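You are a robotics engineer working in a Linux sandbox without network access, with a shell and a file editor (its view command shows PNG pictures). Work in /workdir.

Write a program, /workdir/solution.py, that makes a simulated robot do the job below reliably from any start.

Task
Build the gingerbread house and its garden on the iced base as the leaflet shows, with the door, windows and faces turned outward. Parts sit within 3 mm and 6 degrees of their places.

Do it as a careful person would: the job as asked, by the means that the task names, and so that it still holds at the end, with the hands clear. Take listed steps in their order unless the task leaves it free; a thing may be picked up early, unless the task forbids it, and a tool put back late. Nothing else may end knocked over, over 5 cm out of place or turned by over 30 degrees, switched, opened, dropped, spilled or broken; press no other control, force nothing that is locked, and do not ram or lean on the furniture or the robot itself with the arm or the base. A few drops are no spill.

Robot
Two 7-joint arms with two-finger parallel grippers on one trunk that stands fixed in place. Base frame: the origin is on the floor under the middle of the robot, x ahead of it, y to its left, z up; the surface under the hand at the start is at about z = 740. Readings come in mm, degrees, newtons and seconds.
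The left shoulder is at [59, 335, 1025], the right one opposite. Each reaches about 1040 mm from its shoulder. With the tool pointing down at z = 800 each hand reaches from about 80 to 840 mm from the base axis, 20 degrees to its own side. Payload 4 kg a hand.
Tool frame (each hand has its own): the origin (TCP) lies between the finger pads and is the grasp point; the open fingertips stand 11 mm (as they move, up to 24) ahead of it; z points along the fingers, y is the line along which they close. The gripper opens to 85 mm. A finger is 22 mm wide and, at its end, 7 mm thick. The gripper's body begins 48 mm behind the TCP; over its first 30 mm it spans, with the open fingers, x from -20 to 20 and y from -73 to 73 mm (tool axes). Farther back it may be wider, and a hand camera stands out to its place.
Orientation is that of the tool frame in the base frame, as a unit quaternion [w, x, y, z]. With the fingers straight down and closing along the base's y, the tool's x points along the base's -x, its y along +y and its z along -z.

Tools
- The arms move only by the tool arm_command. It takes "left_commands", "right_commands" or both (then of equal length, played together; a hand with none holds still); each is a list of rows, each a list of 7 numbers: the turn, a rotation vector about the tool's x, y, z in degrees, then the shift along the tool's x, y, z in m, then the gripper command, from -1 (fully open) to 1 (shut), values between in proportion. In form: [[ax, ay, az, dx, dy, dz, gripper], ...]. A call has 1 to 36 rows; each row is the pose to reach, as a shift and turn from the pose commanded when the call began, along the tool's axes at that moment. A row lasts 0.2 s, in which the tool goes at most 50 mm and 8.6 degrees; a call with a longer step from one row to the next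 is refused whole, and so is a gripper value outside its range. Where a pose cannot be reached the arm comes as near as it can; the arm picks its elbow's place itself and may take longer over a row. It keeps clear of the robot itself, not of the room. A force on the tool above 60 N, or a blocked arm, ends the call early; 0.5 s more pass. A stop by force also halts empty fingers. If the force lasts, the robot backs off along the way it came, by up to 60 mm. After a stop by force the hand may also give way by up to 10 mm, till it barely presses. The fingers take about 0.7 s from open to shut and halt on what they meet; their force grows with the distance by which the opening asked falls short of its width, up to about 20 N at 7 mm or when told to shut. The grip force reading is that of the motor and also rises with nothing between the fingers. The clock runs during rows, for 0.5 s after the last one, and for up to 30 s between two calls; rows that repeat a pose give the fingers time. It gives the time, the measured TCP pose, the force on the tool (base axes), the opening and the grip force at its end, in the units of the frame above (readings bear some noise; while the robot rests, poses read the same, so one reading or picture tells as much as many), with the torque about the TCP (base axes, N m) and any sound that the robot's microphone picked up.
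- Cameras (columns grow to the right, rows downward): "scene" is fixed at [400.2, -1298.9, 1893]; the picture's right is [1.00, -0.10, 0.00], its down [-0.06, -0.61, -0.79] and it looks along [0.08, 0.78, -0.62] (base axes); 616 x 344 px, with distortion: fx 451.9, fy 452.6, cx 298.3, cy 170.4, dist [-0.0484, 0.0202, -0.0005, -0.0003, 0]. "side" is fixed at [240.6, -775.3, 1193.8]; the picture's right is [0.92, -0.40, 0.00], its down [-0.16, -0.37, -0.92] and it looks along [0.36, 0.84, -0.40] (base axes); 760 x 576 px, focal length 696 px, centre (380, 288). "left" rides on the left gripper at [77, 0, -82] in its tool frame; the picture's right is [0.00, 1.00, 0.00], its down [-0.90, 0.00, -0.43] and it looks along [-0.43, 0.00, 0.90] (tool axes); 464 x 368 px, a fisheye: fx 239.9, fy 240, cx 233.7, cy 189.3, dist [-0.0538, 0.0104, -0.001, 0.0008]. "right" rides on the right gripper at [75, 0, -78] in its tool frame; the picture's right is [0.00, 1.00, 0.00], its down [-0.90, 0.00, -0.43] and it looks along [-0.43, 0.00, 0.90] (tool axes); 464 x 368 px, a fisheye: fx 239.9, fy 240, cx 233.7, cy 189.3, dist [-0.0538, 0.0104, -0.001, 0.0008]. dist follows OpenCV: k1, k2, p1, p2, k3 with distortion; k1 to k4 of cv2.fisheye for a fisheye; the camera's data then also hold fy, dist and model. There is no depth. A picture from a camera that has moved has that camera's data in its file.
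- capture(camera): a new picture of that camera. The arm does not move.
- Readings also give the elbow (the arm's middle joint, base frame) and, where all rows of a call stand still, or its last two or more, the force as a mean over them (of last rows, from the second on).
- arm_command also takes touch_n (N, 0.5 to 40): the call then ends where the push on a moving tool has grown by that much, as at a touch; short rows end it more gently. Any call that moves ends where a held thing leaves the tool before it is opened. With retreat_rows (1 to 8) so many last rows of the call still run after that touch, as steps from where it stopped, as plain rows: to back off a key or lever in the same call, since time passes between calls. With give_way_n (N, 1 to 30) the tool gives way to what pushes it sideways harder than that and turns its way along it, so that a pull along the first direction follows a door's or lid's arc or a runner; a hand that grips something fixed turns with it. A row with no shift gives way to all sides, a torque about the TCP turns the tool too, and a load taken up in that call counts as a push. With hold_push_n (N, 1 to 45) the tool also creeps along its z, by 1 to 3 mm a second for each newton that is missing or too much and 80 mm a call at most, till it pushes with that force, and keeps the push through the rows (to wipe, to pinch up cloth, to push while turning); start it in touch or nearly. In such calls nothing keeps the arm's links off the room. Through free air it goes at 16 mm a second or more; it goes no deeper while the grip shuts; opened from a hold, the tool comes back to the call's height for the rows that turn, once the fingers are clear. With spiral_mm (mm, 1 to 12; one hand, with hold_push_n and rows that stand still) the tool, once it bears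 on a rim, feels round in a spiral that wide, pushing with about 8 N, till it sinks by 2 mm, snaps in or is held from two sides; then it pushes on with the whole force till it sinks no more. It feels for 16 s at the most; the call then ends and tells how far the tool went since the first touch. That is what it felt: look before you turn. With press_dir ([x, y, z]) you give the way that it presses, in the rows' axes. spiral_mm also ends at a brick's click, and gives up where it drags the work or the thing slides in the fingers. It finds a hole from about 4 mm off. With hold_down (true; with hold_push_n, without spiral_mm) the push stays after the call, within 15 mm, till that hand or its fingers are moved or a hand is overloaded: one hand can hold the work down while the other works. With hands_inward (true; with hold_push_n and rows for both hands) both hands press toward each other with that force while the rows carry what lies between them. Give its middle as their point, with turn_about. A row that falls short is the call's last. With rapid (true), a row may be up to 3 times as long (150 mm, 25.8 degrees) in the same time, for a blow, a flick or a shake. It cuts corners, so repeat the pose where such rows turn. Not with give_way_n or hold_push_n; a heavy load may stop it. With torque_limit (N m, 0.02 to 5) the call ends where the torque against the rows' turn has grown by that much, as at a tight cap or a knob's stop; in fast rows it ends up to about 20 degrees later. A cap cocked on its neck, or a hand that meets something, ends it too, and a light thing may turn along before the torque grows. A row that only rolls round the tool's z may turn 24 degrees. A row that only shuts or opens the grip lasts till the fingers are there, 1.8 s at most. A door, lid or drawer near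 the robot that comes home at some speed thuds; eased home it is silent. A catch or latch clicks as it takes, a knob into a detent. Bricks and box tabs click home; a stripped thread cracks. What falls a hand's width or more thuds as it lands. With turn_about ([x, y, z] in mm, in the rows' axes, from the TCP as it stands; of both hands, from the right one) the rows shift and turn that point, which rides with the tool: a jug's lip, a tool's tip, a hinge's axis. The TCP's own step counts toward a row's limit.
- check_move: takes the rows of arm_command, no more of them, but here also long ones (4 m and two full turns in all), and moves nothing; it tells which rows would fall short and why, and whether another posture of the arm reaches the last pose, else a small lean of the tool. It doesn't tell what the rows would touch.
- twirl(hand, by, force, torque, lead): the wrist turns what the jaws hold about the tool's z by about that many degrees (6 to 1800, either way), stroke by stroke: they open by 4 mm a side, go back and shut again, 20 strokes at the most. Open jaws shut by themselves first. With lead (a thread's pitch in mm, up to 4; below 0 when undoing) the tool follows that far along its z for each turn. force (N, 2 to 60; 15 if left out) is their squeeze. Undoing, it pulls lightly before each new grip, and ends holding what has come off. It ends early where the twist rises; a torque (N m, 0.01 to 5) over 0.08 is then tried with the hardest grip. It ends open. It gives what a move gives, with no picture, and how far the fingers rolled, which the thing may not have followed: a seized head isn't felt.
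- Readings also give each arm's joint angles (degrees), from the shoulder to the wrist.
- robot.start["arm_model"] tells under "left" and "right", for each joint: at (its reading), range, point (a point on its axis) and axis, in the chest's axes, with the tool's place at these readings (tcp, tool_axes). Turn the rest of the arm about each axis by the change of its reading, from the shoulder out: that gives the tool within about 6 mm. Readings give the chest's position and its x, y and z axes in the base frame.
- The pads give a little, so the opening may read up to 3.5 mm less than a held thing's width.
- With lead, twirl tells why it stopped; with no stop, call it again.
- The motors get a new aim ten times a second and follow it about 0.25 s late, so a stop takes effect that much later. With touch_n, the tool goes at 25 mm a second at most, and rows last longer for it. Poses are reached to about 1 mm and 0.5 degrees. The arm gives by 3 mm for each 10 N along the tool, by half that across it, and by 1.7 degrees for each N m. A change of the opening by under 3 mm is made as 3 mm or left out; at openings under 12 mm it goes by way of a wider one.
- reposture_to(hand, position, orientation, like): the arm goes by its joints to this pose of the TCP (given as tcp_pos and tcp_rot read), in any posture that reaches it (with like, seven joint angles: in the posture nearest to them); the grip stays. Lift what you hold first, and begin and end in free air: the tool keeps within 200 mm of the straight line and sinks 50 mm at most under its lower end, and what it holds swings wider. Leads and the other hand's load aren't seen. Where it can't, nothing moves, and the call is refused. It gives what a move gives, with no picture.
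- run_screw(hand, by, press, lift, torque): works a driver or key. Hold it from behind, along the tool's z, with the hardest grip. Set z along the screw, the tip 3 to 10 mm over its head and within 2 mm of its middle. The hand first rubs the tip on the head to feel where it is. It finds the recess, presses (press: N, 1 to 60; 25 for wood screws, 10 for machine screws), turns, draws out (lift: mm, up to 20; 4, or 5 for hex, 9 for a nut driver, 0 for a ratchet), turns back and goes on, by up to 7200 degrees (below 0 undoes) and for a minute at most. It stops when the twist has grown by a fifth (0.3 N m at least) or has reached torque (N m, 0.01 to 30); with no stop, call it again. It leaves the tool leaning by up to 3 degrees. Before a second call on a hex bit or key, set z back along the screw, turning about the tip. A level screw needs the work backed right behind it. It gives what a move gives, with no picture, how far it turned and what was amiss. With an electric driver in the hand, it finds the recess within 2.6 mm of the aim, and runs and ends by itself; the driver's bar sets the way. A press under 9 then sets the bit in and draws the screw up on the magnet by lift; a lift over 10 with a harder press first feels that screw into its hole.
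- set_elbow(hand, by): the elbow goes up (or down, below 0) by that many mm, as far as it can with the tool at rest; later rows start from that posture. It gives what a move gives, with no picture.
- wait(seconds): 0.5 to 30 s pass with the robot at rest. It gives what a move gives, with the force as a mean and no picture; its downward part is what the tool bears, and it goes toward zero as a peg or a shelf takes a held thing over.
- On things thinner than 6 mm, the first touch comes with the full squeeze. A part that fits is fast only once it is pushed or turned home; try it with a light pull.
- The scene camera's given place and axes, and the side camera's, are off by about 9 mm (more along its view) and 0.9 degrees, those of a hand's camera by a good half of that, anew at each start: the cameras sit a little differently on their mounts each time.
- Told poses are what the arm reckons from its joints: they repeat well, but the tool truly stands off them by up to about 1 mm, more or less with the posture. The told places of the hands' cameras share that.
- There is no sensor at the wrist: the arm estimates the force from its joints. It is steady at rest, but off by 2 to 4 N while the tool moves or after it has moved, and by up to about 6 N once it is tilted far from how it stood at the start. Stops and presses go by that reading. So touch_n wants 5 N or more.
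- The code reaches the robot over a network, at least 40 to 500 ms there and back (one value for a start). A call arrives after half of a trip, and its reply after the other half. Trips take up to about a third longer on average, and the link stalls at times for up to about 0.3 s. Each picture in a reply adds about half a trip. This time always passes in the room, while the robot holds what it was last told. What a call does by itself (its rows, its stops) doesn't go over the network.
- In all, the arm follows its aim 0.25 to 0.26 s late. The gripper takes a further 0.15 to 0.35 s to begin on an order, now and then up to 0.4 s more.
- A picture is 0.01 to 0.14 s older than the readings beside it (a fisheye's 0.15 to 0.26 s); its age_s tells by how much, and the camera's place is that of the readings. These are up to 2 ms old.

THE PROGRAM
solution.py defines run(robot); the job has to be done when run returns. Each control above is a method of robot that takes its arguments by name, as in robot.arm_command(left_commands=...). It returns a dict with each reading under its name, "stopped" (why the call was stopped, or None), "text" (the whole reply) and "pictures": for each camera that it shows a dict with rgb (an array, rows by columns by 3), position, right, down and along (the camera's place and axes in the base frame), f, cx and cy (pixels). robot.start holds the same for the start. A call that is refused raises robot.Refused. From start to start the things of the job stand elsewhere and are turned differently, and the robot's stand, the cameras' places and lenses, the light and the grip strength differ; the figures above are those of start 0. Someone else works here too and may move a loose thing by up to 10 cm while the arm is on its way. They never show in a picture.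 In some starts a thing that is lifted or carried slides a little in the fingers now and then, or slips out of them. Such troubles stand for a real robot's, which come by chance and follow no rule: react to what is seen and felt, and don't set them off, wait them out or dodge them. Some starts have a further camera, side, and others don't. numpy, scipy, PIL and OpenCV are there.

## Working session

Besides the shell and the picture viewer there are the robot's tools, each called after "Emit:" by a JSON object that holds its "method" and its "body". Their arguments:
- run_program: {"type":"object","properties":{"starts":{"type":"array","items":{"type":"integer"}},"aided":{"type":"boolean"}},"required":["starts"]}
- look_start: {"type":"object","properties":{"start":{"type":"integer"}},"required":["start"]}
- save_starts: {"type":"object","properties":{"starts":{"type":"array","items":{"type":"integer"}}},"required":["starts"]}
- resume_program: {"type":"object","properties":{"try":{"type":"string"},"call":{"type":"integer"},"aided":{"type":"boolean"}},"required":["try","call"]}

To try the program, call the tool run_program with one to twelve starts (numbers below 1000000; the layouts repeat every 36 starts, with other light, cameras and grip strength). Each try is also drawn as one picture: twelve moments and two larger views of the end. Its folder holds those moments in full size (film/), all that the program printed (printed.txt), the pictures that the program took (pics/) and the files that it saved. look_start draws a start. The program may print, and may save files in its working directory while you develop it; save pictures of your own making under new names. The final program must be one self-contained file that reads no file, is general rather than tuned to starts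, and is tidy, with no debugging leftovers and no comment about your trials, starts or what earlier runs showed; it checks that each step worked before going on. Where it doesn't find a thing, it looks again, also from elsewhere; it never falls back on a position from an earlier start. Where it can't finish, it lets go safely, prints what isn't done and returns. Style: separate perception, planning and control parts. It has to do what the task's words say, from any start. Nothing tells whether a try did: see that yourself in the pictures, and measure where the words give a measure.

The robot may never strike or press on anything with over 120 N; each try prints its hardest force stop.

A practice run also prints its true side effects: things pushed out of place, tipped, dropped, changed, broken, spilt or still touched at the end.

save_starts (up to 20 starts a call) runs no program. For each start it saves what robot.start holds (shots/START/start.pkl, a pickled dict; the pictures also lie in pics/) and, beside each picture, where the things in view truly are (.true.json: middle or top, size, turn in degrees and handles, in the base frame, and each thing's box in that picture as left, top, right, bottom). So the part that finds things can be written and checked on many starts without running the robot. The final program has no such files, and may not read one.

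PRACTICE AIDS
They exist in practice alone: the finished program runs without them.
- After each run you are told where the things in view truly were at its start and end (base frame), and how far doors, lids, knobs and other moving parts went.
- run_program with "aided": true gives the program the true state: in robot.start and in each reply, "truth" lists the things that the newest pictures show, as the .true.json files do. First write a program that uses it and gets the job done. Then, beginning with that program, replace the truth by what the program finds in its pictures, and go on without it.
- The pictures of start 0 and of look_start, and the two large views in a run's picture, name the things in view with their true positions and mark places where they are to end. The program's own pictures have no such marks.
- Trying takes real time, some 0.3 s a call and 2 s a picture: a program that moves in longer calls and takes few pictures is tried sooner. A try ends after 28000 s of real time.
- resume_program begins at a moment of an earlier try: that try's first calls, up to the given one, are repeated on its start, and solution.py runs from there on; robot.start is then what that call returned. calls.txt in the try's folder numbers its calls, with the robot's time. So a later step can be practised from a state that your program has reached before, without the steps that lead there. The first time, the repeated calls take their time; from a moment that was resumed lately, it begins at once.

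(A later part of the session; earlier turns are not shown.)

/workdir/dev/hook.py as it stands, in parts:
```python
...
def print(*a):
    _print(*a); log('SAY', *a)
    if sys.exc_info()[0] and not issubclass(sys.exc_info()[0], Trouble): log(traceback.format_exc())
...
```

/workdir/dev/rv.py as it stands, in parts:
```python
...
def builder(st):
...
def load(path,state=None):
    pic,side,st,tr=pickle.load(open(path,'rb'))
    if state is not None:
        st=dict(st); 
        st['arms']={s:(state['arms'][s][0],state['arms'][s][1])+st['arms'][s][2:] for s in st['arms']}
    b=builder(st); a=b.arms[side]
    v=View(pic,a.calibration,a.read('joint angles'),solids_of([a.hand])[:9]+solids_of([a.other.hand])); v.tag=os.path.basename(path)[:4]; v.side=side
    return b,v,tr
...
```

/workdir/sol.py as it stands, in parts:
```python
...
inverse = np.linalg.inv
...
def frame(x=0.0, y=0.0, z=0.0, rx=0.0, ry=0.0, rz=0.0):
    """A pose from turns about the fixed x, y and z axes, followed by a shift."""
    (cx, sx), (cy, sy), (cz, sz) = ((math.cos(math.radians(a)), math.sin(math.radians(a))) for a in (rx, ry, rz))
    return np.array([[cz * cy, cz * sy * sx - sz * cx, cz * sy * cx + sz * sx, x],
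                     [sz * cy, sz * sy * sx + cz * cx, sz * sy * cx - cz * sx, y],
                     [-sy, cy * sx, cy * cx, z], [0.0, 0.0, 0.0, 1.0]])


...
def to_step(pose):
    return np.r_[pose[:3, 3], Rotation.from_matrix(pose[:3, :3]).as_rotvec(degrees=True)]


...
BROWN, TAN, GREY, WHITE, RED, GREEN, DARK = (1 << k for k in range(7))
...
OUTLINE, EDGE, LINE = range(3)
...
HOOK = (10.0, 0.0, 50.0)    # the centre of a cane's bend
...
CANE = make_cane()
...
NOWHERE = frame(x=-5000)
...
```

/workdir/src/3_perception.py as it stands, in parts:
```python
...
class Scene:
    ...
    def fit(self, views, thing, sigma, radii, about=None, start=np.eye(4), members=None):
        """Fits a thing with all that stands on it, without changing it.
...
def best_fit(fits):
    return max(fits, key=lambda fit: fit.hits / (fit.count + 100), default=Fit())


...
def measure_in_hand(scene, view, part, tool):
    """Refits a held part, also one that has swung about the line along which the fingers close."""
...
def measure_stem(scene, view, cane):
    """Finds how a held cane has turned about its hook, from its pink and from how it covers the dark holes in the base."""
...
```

View /workdir/v/a.png

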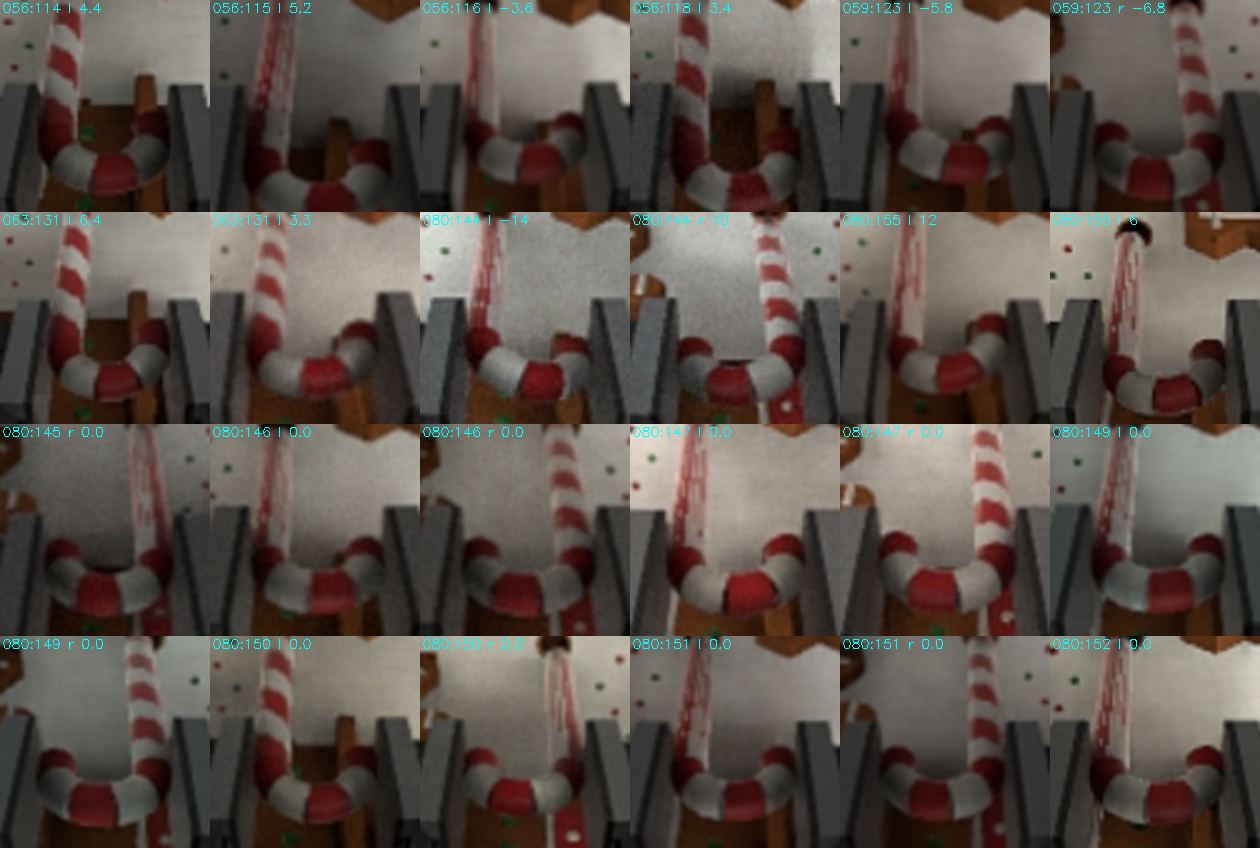

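```bash
cd /workdir && cat > dev/t109.py <<'E'
from dev.rv import *
import sys
D=pickle.load(open('dev/canes4.pkl','rb'))
b=builder(pickle.load(open('runs/080_start145/end.pkl','rb')))
def setup(ent,name):
    v,tool,pose,things,w=ent
    for t in b.scene: t.parent=None; t.local=things.get(t.name,NOWHERE)
    return v,tool,b.scene[name]
if __name__=='__main__':
  R=[]
  for run,tags,name,which,y,ent in D[int(sys.argv[1])::2]:
    row=[]
    for k in (0,1):
        v,tool,cane=setup(ent[k],name)
        if k==0:
            p0=cane.pose; measure_in_hand(b.scene,v,cane,tool); measure_stem(b.scene,v,cane)
        about=cane.pose@frame(*HOOK)
        f=best_fit(b.scene.fit([v],cane,(0.5,2,1,0.01,0.01,10),(4,3,2,2),about,about@frame(rz=s)@inverse(about)) for s in (-8,0,8))
        goal=b.base.pose@[p for p in b.steps[-1] if p.name.startswith(which)][0].poses[0]
        e=to_step(inverse(goal)@f.change@cane.pose)
        row+=[e[5]-y,f.score]
    print(run,which[0],y,'err %.1f %.2f  %.1f %.2f'%tuple(row))
E
python -m dev.t109 0 > /tmp/a0 & python -m dev.t109 1 > /tmp/a1; wait; sort /tmp/a0 /tmp/a1 | cut -c1-100 | paste - - | column -t
```

```text
bash: column: command not found
```

```bash
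cd /workdir && sort /tmp/a0 /tmp/a1 | cut -c1-100 | paste - - -
```

```text
050:44 l -1.5 err 0.1 0.55  0.1 0.60	050:44 r -7.5 err 10.3 0.46  4.8 0.44	050:61 l -0.8 err 0.3 0.56  2.0 0.65
050:61 r -6.8 err 2.0 0.46  2.4 0.67	051:76 l 0.3 err -2.5 0.82  -0.3 0.84	051:76 r 0.3 err -1.3 0.59  -2.0 0.65
051:78 l 3.3 err -6.3 0.59  -3.6 0.64	051:78 r -1.7 err 2.2 0.56  1.1 0.66	051:80 l 0.3 err -3.9 0.60  0.5 0.65
051:80 r 0.3 err -1.7 0.63  -4.4 0.71	051:83 l 2.4 err -3.3 0.60  -1.5 0.64	051:83 r -0.6 err 1.1 0.62  2.2 0.56
051:98 l 0.1 err -7.6 0.62  3.2 0.65	051:98 r -0.9 err 0.9 0.58  0.2 0.67	056:108 l 1.7 err -3.9 0.61  -1.0 0.72
056:108 r -0.3 err -0.9 0.59  0.2 0.74	056:110 l 0.5 err -1.8 0.66  -0.1 0.53	056:110 r 0.5 err -0.9 0.56  0.4 0.59
056:111 l 1.9 err -4.2 0.64  -0.5 0.65	056:111 r -0.1 err -0.5 0.35  0.1 0.77	056:112 l 1.7 err -3.2 0.72  -0.7 0.82
056:112 r 0.7 err -0.7 0.54  1.9 0.57	056:113 l -0.1 err -1.4 0.69  -0.2 0.72	056:113 r -0.1 err 1.2 0.46  3.4 0.34
056:114 l 4.4 err -12.8 0.59  1.2 0.60	056:114 r 0.4 err -3.0 0.67  -0.1 0.70	056:115 l 5.2 err -7.9 0.52  -3.1 0.65
056:115 r -0.8 err -6.7 0.57  -3.4 0.63	056:116 l -3.6 err 2.5 0.54  0.1 0.67	056:116 r 0.4 err 1.0 0.56  0.8 0.52
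056:118 l 3.4 err -3.4 0.60  -4.6 0.63	056:118 r -0.6 err 2.6 0.58  3.8 0.54	056:119 l 0.7 err -2.3 0.58  0.7 0.71
056:119 r 1.7 err -1.4 0.51  -3.1 0.47	059:109 l -1.1 err 0.1 0.63  1.1 0.73	059:109 r -0.1 err -3.1 0.61  -3.5 0.66
059:117 l 0.7 err -5.1 0.66  0.2 0.64	059:117 r -0.3 err 0.8 0.62  -2.2 0.65	059:121 l 0.1 err -0.5 0.63  1.8 0.62
059:121 r 0.8 err -1.6 0.57  -0.2 0.71	059:122 l 0.6 err -3.2 0.55  -2.5 0.58	059:122 r -1.4 err 1.6 0.65  6.2 0.60
059:123 l -5.8 err -4.9 0.65  -1.3 0.66	059:123 r -6.8 err 5.8 0.54  1.7 0.59	059:124 l -0.7 err 2.2 0.63  2.0 0.71
059:124 r 1.3 err -3.2 0.50  -0.8 0.58	059:128 l 0.5 err -2.5 0.66  -0.6 0.69	059:128 r -0.5 err -1.1 0.69  -0.1 0.75
059:129 l -0.8 err -1.4 0.55  0.8 0.67	059:129 r -0.8 err -0.3 0.63  -0.1 0.65	061:108 l 0.4 err -1.5 0.69  1.0 0.62
061:112 l 1.4 err -2.4 0.70  0.6 0.72	061:112 r 0.3 err 0.1 0.58  -0.7 0.77	061:123 l -1.5 err -0.1 0.67  -3.0 0.73
061:123 r -0.4 err -6.4 0.71  -5.1 0.58	061:126 l 1.7 err -1.0 0.62  -0.9 0.72	061:126 r -2.2 err 5.6 0.59  0.5 0.60
061:127 l 0.1 err -1.6 0.65  -2.1 0.76	061:127 r -2.9 err 5.1 0.65  -8.5 0.62	061:128 l 1.1 err -1.3 0.68  0.4 0.69
061:128 r -0.9 err 0.1 0.71  -0.1 0.84	063:108 l 0.9 err -0.8 0.71  -0.8 0.71	063:108 r 0.9 err -1.3 0.68  -1.7 0.75
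063:125 l 0.5 err -1.2 0.67  0.3 0.74	063:125 r -0.5 err -0.6 0.50  -1.8 0.70	063:131 l 3.3 err -1.0 0.59  -0.9 0.69
063:131 l 6.4 err 0.5 0.63  -1.7 0.65	063:131 r 1.3 err -2.2 0.55  -0.4 0.68	063:132 l 0.5 err -1.0 0.75  -0.9 0.76
063:132 r 0.6 err -2.1 0.65  0.3 0.77	063:133 l 0.5 err -0.3 0.65  -0.7 0.73	063:133 r -0.4 err -1.0 0.45  -1.0 0.61
063:134 l -0.6 err 0.2 0.62  2.5 0.67	063:134 r -0.6 err -1.2 0.63  0.8 0.68	071:136 l 0.1 err 0.2 0.67  0.8 0.66
071:136 r 0.2 err -0.7 0.48  -1.8 0.59	071:137 l -0.4 err -3.6 0.62  -2.1 0.59	071:137 r -1.4 err -2.0 0.68  -2.2 0.57
071:138 l 0.5 err -0.6 0.66  0.1 0.66	071:138 r 0.5 err -0.7 0.63  -2.0 0.68	071:140 l -0.3 err -0.0 0.60  0.5 0.68
071:140 r 0.8 err -1.9 0.55  -2.8 0.62	071:143 l 0.8 err -1.9 0.71  -1.4 0.72	071:143 r 0.8 err 0.3 0.61  -0.0 0.69
080:144 l -14 err 0.2 0.65  2.6 0.66	080:144 r 10 err -2.2 0.54  -3.7 0.64	080:145 l 0.0 err -0.2 0.61  -0.1 0.69
080:145 r 0.0 err 0.8 0.56  0.4 0.63	080:146 l 0.0 err -0.4 0.54  -0.1 0.64	080:146 r 0.0 err 0.7 0.55  0.7 0.69
080:147 l 0.0 err -0.9 0.70  -0.3 0.66	080:147 r 0.0 err 0.0 0.67  -0.6 0.68	080:149 l 0.0 err 1.1 0.58  0.7 0.69
080:149 r 0.0 err -0.7 0.58  -0.3 0.65	080:150 l 0.0 err -1.6 0.62  -1.9 0.65	080:150 r 0.0 err -0.5 0.62  -0.2 0.70
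080:151 l 0.0 err -0.8 0.64  -0.1 0.61	080:151 r 0.0 err 1.2 0.58  -1.8 0.65	080:152 l 0.0 err -0.4 0.64  0.1 0.67
080:152 r 0.0 err -1.5 0.55  -2.8 0.63	080:153 l 0.0 err -2.6 0.70  -1.3 0.74	080:153 r 0.0 err -1.6 0.70  -1.5 0.83
080:154 l 0.0 err 2.1 0.56  0.1 0.62	080:154 r 0.0 err -0.6 0.59  -1.2 0.65	080:155 l 12 err -1.4 0.57  -1.2 0.75
080:155 l 6 err -1.2 0.62  -0.5 0.62	080:155 r 0 err 2.4 0.55  -0.3 0.64	
```

```bash
cd /workdir && cat > dev/t110.py <<'E'
from dev.t109 import *
F=CANE.features
V=[('base',F,(0.5,2,1,0.01,0.01,10),(4,3,2,2)),
   ('edge',F[F.codes[:,0]==EDGE],(0.5,2,1,0.01,0.01,10),(4,3,2,2)),
   ('red',F[F.codes[:,1]==RED],(0.5,2,1,0.01,0.01,10),(4,3,2,2)),
   ('outl',F[F.codes[:,0]==OUTLINE],(0.5,2,1,0.01,0.01,10),(4,3,2,2)),
   ('free',F,(1,3,2,2,0.01,10),(4,3,2,2)),
   ('free2',F,(1,3,2,2,1,10),(4,3,2,2)),
   ('wide',F,(0.5,2,1,0.01,0.01,10),(8,5,3,3))]
R=[]
for run,tags,name,which,y,ent in D[48+int(sys.argv[1])::2]:
    row=[]
    for _,f,sg,rad in V:
        v,tool,cane=setup(ent[1],name); CANE.features=f
        about=cane.pose@frame(*HOOK)
        ft=best_fit(b.scene.fit([v],cane,sg,rad,about,about@frame(rz=s)@inverse(about)) for s in (-8,0,8))
        goal=b.base.pose@[p for p in b.steps[-1] if p.name.startswith(which)][0].poses[0]
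        row.append(to_step(inverse(goal)@ft.change@cane.pose)[5]-y)
    R.append([y,which=='left']+row)
np.save('/tmp/r%s.npy'%sys.argv[1],R)
E
python -m dev.t110 0 & python -m dev.t110 1; wait; python -c "
import numpy as np; np.set_printoptions(precision=1,suppress=True)
R=np.r_[np.load('/tmp/r0.npy'),np.load('/tmp/r1.npy')]
for s in (0,1): E=R[R[:,1]==s,2:]; print(len(E),E.mean(0),E.std(0),np.percentile(abs(E),90,axis=0))
print(R[abs(R[:,0])>2.5])"
```

```text
28 [-1.3 -2.1 -1.4  2.9 -1.1 -0.9 -1.1] [1.9 1.4 1.5 7.5 1.5 1.9 1.4] [ 3.1  4.   2.9 10.8  3.   3.6  3. ]
31 [-0.3  0.7 -0.6 -2.9 -0.2 -0.6 -0.2] [1.2 1.3 1.1 4.9 1.2 1.7 1.3] [2.1 2.2 2.2 7.9 1.8 2.9 2.1]
[[ -2.9   0.   -8.5  -4.9  -5.6  24.9  -4.8  -5.3   0.1]
 [  3.3   1.   -0.9   0.5  -0.4  -4.5  -0.3  -0.4  -0.2]
 [-14.    1.    2.6   3.7   0.3  -4.    2.8   2.1   2.2]
 [ 12.    1.   -1.2  -0.3  -1.1  -4.9  -0.8  -1.4  -1.2]
 [  6.4   1.   -1.7  -1.5  -1.5 -12.9  -1.8  -3.4  -1.4]
 [ 10.    0.   -3.7  -4.6  -3.6  -5.3  -3.5  -3.1  -3.9]
 [  6.    1.   -0.5   1.3  -0.1   2.6  -0.6  -0.4  -0.2]]
```

```bash
cd /workdir && ls runs | tail -15 && cat src/6_job.py
```

```text
077_start142
078_start142
079_start142
080_start144
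080_start145
080_start146
080_start147
080_start148
080_start149
080_start150
080_start151
080_start152
080_start153
080_start154
080_start155
# =====================================================================================
# The job
# =====================================================================================

NOWHERE = frame(x=-5000)
NUDGES = [(0, 0), (0, 0), (1.8, 0), (-1.8, 0), (0, 1.4), (0, -1.4)]
CALIBRATION_VIEWS = [(160, 130), (70, 65), (130, 0), (70, -65), (110, -130)]
LOOKOUTS = [(500, 210), (680, 100), (420, 400), (680, 380), (380, 60), (810, 280)]


def persist(action, tries):
    """Does an action, and again after each setback."""
    for _ in range(tries):
        try:
            return action()
        except Setback as setback:
            reason = str(setback)
            print("Setback: %s." % reason)
    raise Trouble(reason)


class Builder:
    def __init__(self, robot):
        readings = dict(robot.start)
        self.arms = {side: Arm(robot, side, readings) for side in SHOULDERS}
        self.arms["left"].other, self.arms["right"].other = self.arms["right"], self.arms["left"]
        self.scene, self.steps, self.filled = Scene(), leaflet_steps(), {}
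        self.origin = None, None    # where the part in the hand came from
        self.misplaced = None       # a part and its place, while it is being set again
        self.base = self.scene.add(Thing("base", BASE, NOWHERE))
        for name, contents in RACK_CONTENTS.items():
            rack = self.scene.add(Thing(name, RACK, NOWHERE))
            for entry in contents:
                self.scene.add(Thing(*entry, rack))
        for name, model in (("first roof", ROOF), ("second roof", ROOF), ("leaflet", LEAFLET)):
            self.scene.add(Thing(name, model, NOWHERE))
        self.stick = self.scene.add(Thing("peppermint stick", STICK, NOWHERE))

    # ---- Looking

    def use(self, side):
        """Gives one arm, with the other out of its way."""
        arm = self.arms[side]
        self.park(arm.other)
        if arm.read("joint angles")[1] < 0 and not arm.load:
            self.park(arm)
        return arm

    def park(self, arm):
        spot = np.array([440.0, 620.0 * arm.sign, 1070.0])
        if norm(arm.pose[:3, 3] - spot) > 30:
            arm.travel(tool_pose(arm.side, spot, -UP, np.clip(arm.twist, -140, 140)), self.scene)
        if not arm.load:
            arm.reset_posture()

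    def look_at(self, side, target, distance, twist_angle=None, tilt=(0.0, 0.0, 0.0)):
        arm = self.use(side)
        twist_angle = np.clip(arm.twist, -140, 140) if twist_angle is None else twist_angle
        arm.travel(gaze(side, target, distance, twist_angle, tilt), self.scene, None if arm.load else 85.0)
        return arm.look()

    def look_around(self, near):
        """Pictures of the whole table, one by one, beginning near a point."""
        spots = [np.array([x, y * sign, TABLE_Z]) for x, y in LOOKOUTS for sign in (1, -1)]
        for spot in sorted(spots, key=lambda spot: norm(spot - near)):
            yield self.look_at(nearer_side(spot), spot, 260, 0.0 if spot[0] > 750 else None)

    def views_of(self, arm, part, count):
        """Pictures of a part from several sides, one by one."""
        for pose in itertools.islice(viewpoints(self.scene, arm.side, arm.twist, part), count):
            with contextlib.suppress(Trouble):
                arm.travel(pose, self.scene, 85.0)
            yield arm.look()

    def search(self, thing):
        """Finds a thing that lies on the table."""
        if thing is not self.stick and thing.model not in FOOTPRINTS:
            raise Trouble("the %s has fallen over" % thing.name)
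        for view in self.look_around(thing.pose[:3, 3]):
            if (self.spot_stick([view]) if thing is self.stick else self.spot_roof(view, thing) if thing.model is ROOF
                    else locate(self.scene, [view], thing)):
                return
        raise Trouble("the %s was not found" % thing.name)

    def search_if_lost(self, thing):
        if not in_work_area(thing.pose[:3, 3]):
            self.search(thing)

    def spot_stick(self, views):
        pose = (find_trapped_stick if lies_on_stick(self.base) else find_stick)(self.scene, views)
        if pose is not None:
            same_way = pose[:3, 0] @ self.stick.pose[:3, 0] > 0
            self.stick.put(pose if same_way else along_line(pose[:3, 3], -pose[:3, 0]), None)
        return pose is not None

    def spot_roof(self, view, roof):
        """Looks for a roof in a picture, and measures it from two more sides if it is there."""
        before, pose = roof.pose, find_roof(self.scene, view, roof)
        if pose is None:
            return False
        roof.put(pose, None)
        views = [view, *self.views_of(self.use(nearer_side(pose[:3, 3])), roof, 2)]
        fit = self.scene.fit(views, roof, ANYHOW, (10, 5, 3, 2))
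        roof.put(fit.change @ pose if fit.score > 0.5 else before, None)
        return fit.score > 0.5

    def raise_hands(self):
        for arm in sorted(self.arms.values(), key=lambda arm: arm.sign * arm.pose[1, 3]):
            arm.travel(tool_pose(arm.side, np.array([500.0, 210.0 * arm.sign, 1160.0]), -UP, 145.0 * arm.sign), self.scene)

    def survey(self):
        """Finds all things from high above, then works out the errors of arms and cameras at the base."""
        self.raise_hands()
        overviews = [arm.look() for arm in self.arms.values()]
        things = [thing for thing in self.scene if thing.model in FOOTPRINTS]
        for thing in [thing for thing in things if not locate(self.scene, overviews, thing) and thing.model is not ROOF]:
            self.search(thing)
        views = [self.look_at(side, self.base.pose[:3, 3], distance, angle * self.arms[side].sign, 0.25 * direction(90 + 144 * k))
                 for side in ("right", "left") for k, (distance, angle) in enumerate(CALIBRATION_VIEWS)]
        before = [(arm.calibration, arm.calibration.values) for arm in self.arms.values()]
        calibrate(views + overviews, self.scene, False)
        if min(calibrate(views + overviews, self.scene, not lies_on_stick(self.base))[:len(views)]) < 0.5:
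            for calibration, values in before:
                calibration.values = values
            raise Setback("the base could not be measured")
        for thing in things[1:]:
            locate(self.scene, overviews, thing)
            self.search_if_lost(thing)
            thing.put(on_table(thing.model, thing.pose), None)
        self.stick.put(NOWHERE, None)
        self.spot_stick(views + overviews)

    def anchor_base(self):
        """Measures the base anew after it has moved."""
        self.search(self.base)
        side = min(self.arms, key=lambda side: self.arms[side].load is not None)
        views = [self.look_at(side, self.base.pose[:3, 3], 190, angle) for angle in (-70, 70)]
        if not confirm(self.scene, views, self.base):
            raise Setback("the base does not keep still")

    def sight(self, view, part):
        """Refits a part that is to be picked up. Tells whether it was seen."""
        if part is self.stick:
            return self.spot_stick([view])
        support = part.parent or part
        if support is not self.base and not confirm(self.scene, [view], support):
            return False
        if part.parent:
            sigma = IN_HOLE if part.model is CANE else IN_SLOT if support is self.base else IN_RACK
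            fit = self.scene.fit([view], part, sigma, (12, 6, 3, 2))
            part.correct(fit.change)
            return fit.score > 0.3
        return True

    # ---- Handling

    def pick(self, pick):
        """Takes hold of a part."""
        arm, part, hold = self.use(pick.side), pick.part, pick.hold
        tip = np.array([0.0, 0.0, fingertip(hold.wide)])

        def above(rise):
            tool = pick.tool(pick.lean, rise)
            return within_reach(arm.side, tool, apply(tool, tip))

        expected = part.pose
        arm.travel(above(55), self.scene, pick.opening(pick.lean))
        if not self.sight(arm.look(), part):
            self.search(part.parent or part)
            raise Setback("the %s was not in its place" % part.name)
        if max(gap(expected, part.pose)) > 12:
            raise Setback("the %s has moved" % part.name)
        if pick.opening(pick.lean) > arm.asked + 3:
            arm.grip(pick.opening(pick.lean))
        arm.follow([above(40)], 15)
        if arm.follow([above(rise) for rise in (25, 15, 0)], 3.5, touch_n=TOUCH):
            arm.follow([above(rise) for rise in (15, 25, 55)], 10)
            raise Setback("the hand touched something at the %s" % part.name)
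        if arm.asked > hold.wide + 3:
            arm.grip(hold.wide)
        if not arm.grasp(hold):
            arm.follow([above(rise) for rise in (15, 25, 55)], 10)
            raise Setback("the hand missed the %s" % part.name)
        error = to_step(inverse(arm.pose) @ pick.tool(pick.lean)) * (1, 0, 1, 0, 1, 0)
        self.origin = part.parent, part.local
        part.parent, part.local, arm.load = arm, from_step(error) @ inverse(hold.tool), part

    def seat(self, plan, support):
        """Where the held part is let go."""
        return (support.pose if support else np.eye(4)) @ plan.goal @ plan.place.release

    def watch(self, plan, support):
        """Measures the held part and what it goes into, with the hand's own camera. False if the base is not there."""
        arm, part = self.arms[plan.pick.side], plan.pick.part
        view = arm.look()
        if support is self.base and not register(self.scene, view):
            return False
        if plan.pick.hold.by_faces:
            part.correct(self.scene.fit([view], part, SIDEWAYS, (6, 3, 2), arm.pose @ frame(z=12)).change)
            measure_edge_on(self.scene, view, part, arm.pose, SLIPS)
        else:
            measure_in_hand(self.scene, view, part, arm.pose)
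        if part.model is CANE and support is self.base:
            measure_stem(self.scene, view, part)
        return True

    def line_up(self, plan, support):
        """Holds the part over its place and measures both, again if they were far from where they were thought to be."""
        arm, part = self.arms[plan.pick.side], plan.pick.part
        for _ in range(4):
            hover = self.seat(plan, support) @ plan.hover
            if strain(arm.side, hover @ inverse(part.local)) > 1.08:
                raise Setback("the %s has slid too far in the hand" % part.name)
            if max(gap(part.pose, hover)) > 12:
                self.use(arm.side).travel(hover @ inverse(part.local), self.scene)
            else:
                arm.follow([hover @ inverse(part.local)], 5)
            if not self.watch(plan, support):
                self.anchor_base()
            elif gap(part.pose, self.seat(plan, support) @ plan.hover)[0] < 4:
                return

    def went_in(self, plan, goal):
        """Tells whether the held part is well into its place. One that missed has slid up between the fingers."""
        arm, part, seen = self.arms[plan.pick.side], plan.pick.part, True
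        if plan.pick.hold.by_faces:
            measure_edge_on(self.scene, arm.look(), part, arm.pose, RISES)
        elif part.model is not STICK:
            seen = measure_rise(self.scene, arm.look(), part)
        return (inverse(goal) @ part.pose)[2, 3] < (0.6 if seen else 0.25) * min(plan.place.depth, TAB_DEPTH)

    def put(self, plan, support):
        """Brings the held part to its place and lets go once it is in."""
        arm, part, place = self.arms[plan.pick.side], plan.pick.part, plan.place
        for nudge in NUDGES:
            self.line_up(plan, support)
            goal, held = self.seat(plan, support) @ frame(*nudge), part.local
            arm.follow([goal @ plan.over(place.depth + rise) @ inverse(held) for rise in (HOVER, 3)], 5)
            way = [(goal @ plan.over(rise) - part.pose)[:3, 3] for rise in (place.entry + 1, 0)]
            arm.shift(way, 2.5, touch_n=TOUCH)
            stop = (inverse(goal) @ part.pose)[2, 3]
            if self.went_in(plan, goal):
                return self.let_go(plan.pick, support)
            part.local = held @ frame(z=np.clip(max(place.entry, TAB_DEPTH) + 2 - stop, 0, (inverse(held) @ part.local)[2, 3]))
            arm.shift([goal[:3, 2] * (place.depth + HOVER - (inverse(goal) @ part.pose)[2, 3])], 5)
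        raise Setback("the %s does not go in" % part.name)

    def let_go(self, pick, support):
        arm = self.arms[pick.side]
        away = arm.unload(support).pose[:3, :3] @ pick.hold.way_out
        arm.grip(pick.hold.loose)
        back = shifted(arm.pose, away * 50)
        arm.follow([shifted(arm.pose, away * 25), within_reach(arm.side, back, back[:3, 3])], 10)

    def spin(self, cane, angle):
        """Turns a cane in its hole."""
        pick, support = spinning_pick(self.scene, cane, angle), cane.parent
        if pick is None:
            raise Setback("the %s cannot be turned" % cane.name)
        self.pick(pick)
        self.arms[pick.side].follow([spun(cane.pose, part) @ inverse(cane.local) for part in np.linspace(0, angle, 13)[1:]], 5)
        self.let_go(pick, support)

    def carry(self, plan, support):
        """Takes a part to a place, or back to where it was if that fails."""
        arm, part = self.arms[plan.pick.side], plan.pick.part
        try:
            if plan.pick.spin:
                self.spin(part, plan.pick.spin)
                plan.pick.spin = 0
            self.pick(plan.pick)
            arm.carry_off(self.seat(plan, support) @ plan.hover @ inverse(part.local), self.scene)
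            self.put(plan, support)
        except Dropped:
            self.search(part)
            raise
        except Trouble:
            origin, local = self.origin
            with contextlib.suppress(Trouble):
                if arm.load:
                    self.put(Plan(plan.pick, Place("old place", part.model, [local]), local), origin)
            if arm.load:
                self.set_down(arm)
                raise Trouble("the %s had to be laid aside" % part.name) from None
            raise

    def set_down(self, arm):
        """Lowers a part that can go nowhere onto a free spot of the table, or else onto what lies under it."""
        def drop():
            return UP * (TABLE_Z - apply(arm.load.pose, arm.load.model.cloud)[:, 2].min())

        with contextlib.suppress(Trouble):
            across = (parking_places(self.scene, np.zeros(3))[0].poses[0] - arm.load.pose)[:3, 3] * (1, 1, 0)
            arm.travel(shifted(arm.pose, across + drop() + UP * 25), self.scene)
        with contextlib.suppress(Trouble):
            if arm.load:
                arm.shift([drop()], 3.5, touch_n=TOUCH)
                arm.unload(None)
            arm.grip(arm.opening + 12)
            arm.shift([UP * 40], 8)

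    def sightings(self, plan):
        """Looks at a part that was let go from up to three sides, one by one. Gives its pose on the base each time it is seen."""
        arm, part, before = self.use(plan.pick.side), plan.pick.part, self.base.pose
        part.put(before @ plan.goal, self.base)
        for view in self.views_of(arm, part, 3):
            seen = register(self.scene, view) and measure(self.scene, view, part, ROD_LET_GO.get(part.model, LET_GO))
            found, part.local = part.local, plan.goal
            if max(gap(before, self.base.pose)) < 3:      # so small a change is the arm's error rather than the base's
                self.base.put(before, None)
            if seen:
                yield found

    def check(self, plan, looks=3):
        """Tells whether a part that was let go sits in its place; None if it cannot be seen."""
        errors = []
        for pose in itertools.islice(self.sightings(plan), looks):
            if plan.place.accepts(plan.goal, pose):
                return True
            errors.append(to_step(inverse(plan.goal) @ pose))
        if not errors:
            return None
        plan.pick.part.local = plan.goal @ from_step(np.median(errors, axis=0))
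        return False

    def centre_stick(self, plan):
        """Checks the stick on the ridge, and pushes it true by an end where need be."""
        for _ in range(2):
            if (verdict := self.check(plan, 1)) is not False:
                break
            side, start, shift = end_push(self.stick, self.base.pose @ plan.goal)
            arm, back = self.use(side), -4 * unit(shift)
            with contextlib.suppress(Setback):
                arm.travel(shifted(start, UP * 25), self.scene, 0.0)
                arm.follow([start, shifted(start, shift)], 3.5, touch_n=TOUCH)
                arm.shift([back, back + UP * 25], 6)
        else:
            verdict = self.check(plan)
        if verdict is None and any(self.spot_stick([view]) for view in self.look_around(self.base.pose[:3, 3])):
            raise Setback("the stick has fallen off the ridge")
        return verdict

    def move_base(self, move):
        """Moves the base over the table and measures it anew."""
        if move is None:
            raise Trouble("the base cannot be moved")
        hands, before = [(self.arms[side], tool) for side, tool in move.tools.items()], self.base.pose
        arm, line = self.use(hands[0][0].side), unit(move.shift)
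        if len(hands) == 2:
            self.park(arm)
        for hand, tool in hands:
            above = shifted(tool, UP * 40)
            hand.travel(within_reach(hand.side, above, above[:3, 3]), self.scene, 85.0)
        if register(self.scene, arm.look()) and max(gap(before, self.base.pose)) < 3:
            if not any(hand.follow([shifted(tool, UP * 20), tool], 4, touch_n=TOUCH) for hand, tool in hands):
                if len(hands) == 2:
                    arm.heave(move.shift)
                else:
                    arm.shift([move.shift + line * Move.GAP], 5, touch_n=2 * TOUCH)
                self.base.put(shifted(before, line * ((arm.pose - hands[0][1])[:3, 3] @ line - Move.GAP)), None)
            for hand, tool in hands:
                back = 6 * unit((tool - before)[:3, 3] * (1, 1, 0)) * (len(hands) == 1)
                hand.shift([back, back + UP * 25], 6)
        persist(self.anchor_base if self.filled else self.survey, 3)

    # ---- The steps

    def level_base(self):
        """Gets the stick from under the base, if it lies there."""
        poses = []
        for _ in range(12):
            if not lies_on_stick(self.base):
                return
            poses.append(self.base.pose)
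            self.move_base(move := baring_move(self.scene, poses))
            if len(move.tools) == 1:
                poses.clear()
        raise Trouble("the stick cannot be got from under the base")

    def make_room(self):
        """Moves the stick out of the way, and the base to where all its places are within reach."""
        for _ in range(5):
            with contextlib.suppress(Trouble):      # a stick that cannot be seen yet is not in the way
                self.search_if_lost(self.stick)
            push = reaching_push(self.scene, self.open_steps(), [self.stick])
            shift = push.shift if push else np.zeros(3)
            if min(stick_margins(self.scene, shift)) < STICK_ROOM:
                if plan := parking_plan(self.scene, shift, picks_for(self.scene, self.stick)):
                    self.carry(plan, None)
                elif stick_margins(self.scene, shift)[2] < 30:
                    push = freeing_push(self.scene)
            if push is None:
                return
            self.move_base(push)

    def best_plan(self, parts, places):
        """The plan to begin with, or None. A part that has fallen onto something may be in the way, so it goes first."""
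        plans = step_plans(self.scene, parts, places, self.base.pose)
        found = [plan for limit in (1.0, 1.035) for _, plan in pair_up(plans, self.base.pose, limit) if plan]
        return max(found, key=lambda plan: plan.pick.part.parent is None and plan.pick.part.pose[2, 3] > TABLE_Z + 4, default=None)

    def fill_next(self):
        """Fills one of the places of the first step that is not done."""
        places, used = self.open_steps()[0], self.filled.values()
        parts = [thing for thing in self.scene if thing.model is places[0].model and thing.name not in used]
        parts, places = self.misplaced or (parts, places)
        self.search_if_lost(parts[0])
        if relay := relay_plan(self.scene, parts[0]):
            self.carry(relay, parts[0].parent)
        plan = self.best_plan(parts, places)
        if plan is None:
            if self.misplaced and parts[0].parent is self.base:
                return self.tick_off(parts[0], places[0], False)
            if parts[0] is self.stick:
                self.make_room()
            elif push := reaching_push(self.scene, self.open_steps()):
                self.move_base(push)
            raise Setback("the %s is out of reach" % places[0].name)
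        part, place = plan.pick.part, plan.place
        self.carry(plan, self.base)
        verdict = self.centre_stick(plan) if part is self.stick else self.check(plan)
        if verdict is False and part is not self.stick and not self.misplaced:
            self.misplaced = [part], [place]
            raise Setback("the %s does not sit in its place" % place.name)
        if verdict is None and part.model not in ROD_LET_GO:
            raise Trouble("the %s is not seen in its place" % place.name)
        self.tick_off(part, place, verdict)

    def tick_off(self, part, place, confirmed):
        if not confirmed:
            print("The %s could not be confirmed in its place." % place.name)
        self.filled[place.name], self.misplaced = part.name, None

    def open_steps(self):
        steps = ([place for place in places if place.name not in self.filled] for places in self.steps)
        return [places for places in steps if places]

    def build(self):
        try:
            persist(self.survey, 3)
            persist(self.level_base, 6)
            persist(self.make_room, 5)
            while self.open_steps():
                persist(self.fill_next, 6)
        except Exception as trouble:    # whatever stops the job, the hands end empty and clear
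            missing = [place.name for places in self.open_steps() for place in places]
            print("Stopped: %s. Not done: %s." % (trouble, ", ".join(missing)))
            for arm in self.arms.values():
                if arm.load:
                    self.set_down(arm)
        with contextlib.suppress(Trouble):
            self.raise_hands()


def run(robot):
    Builder(robot).build()
```

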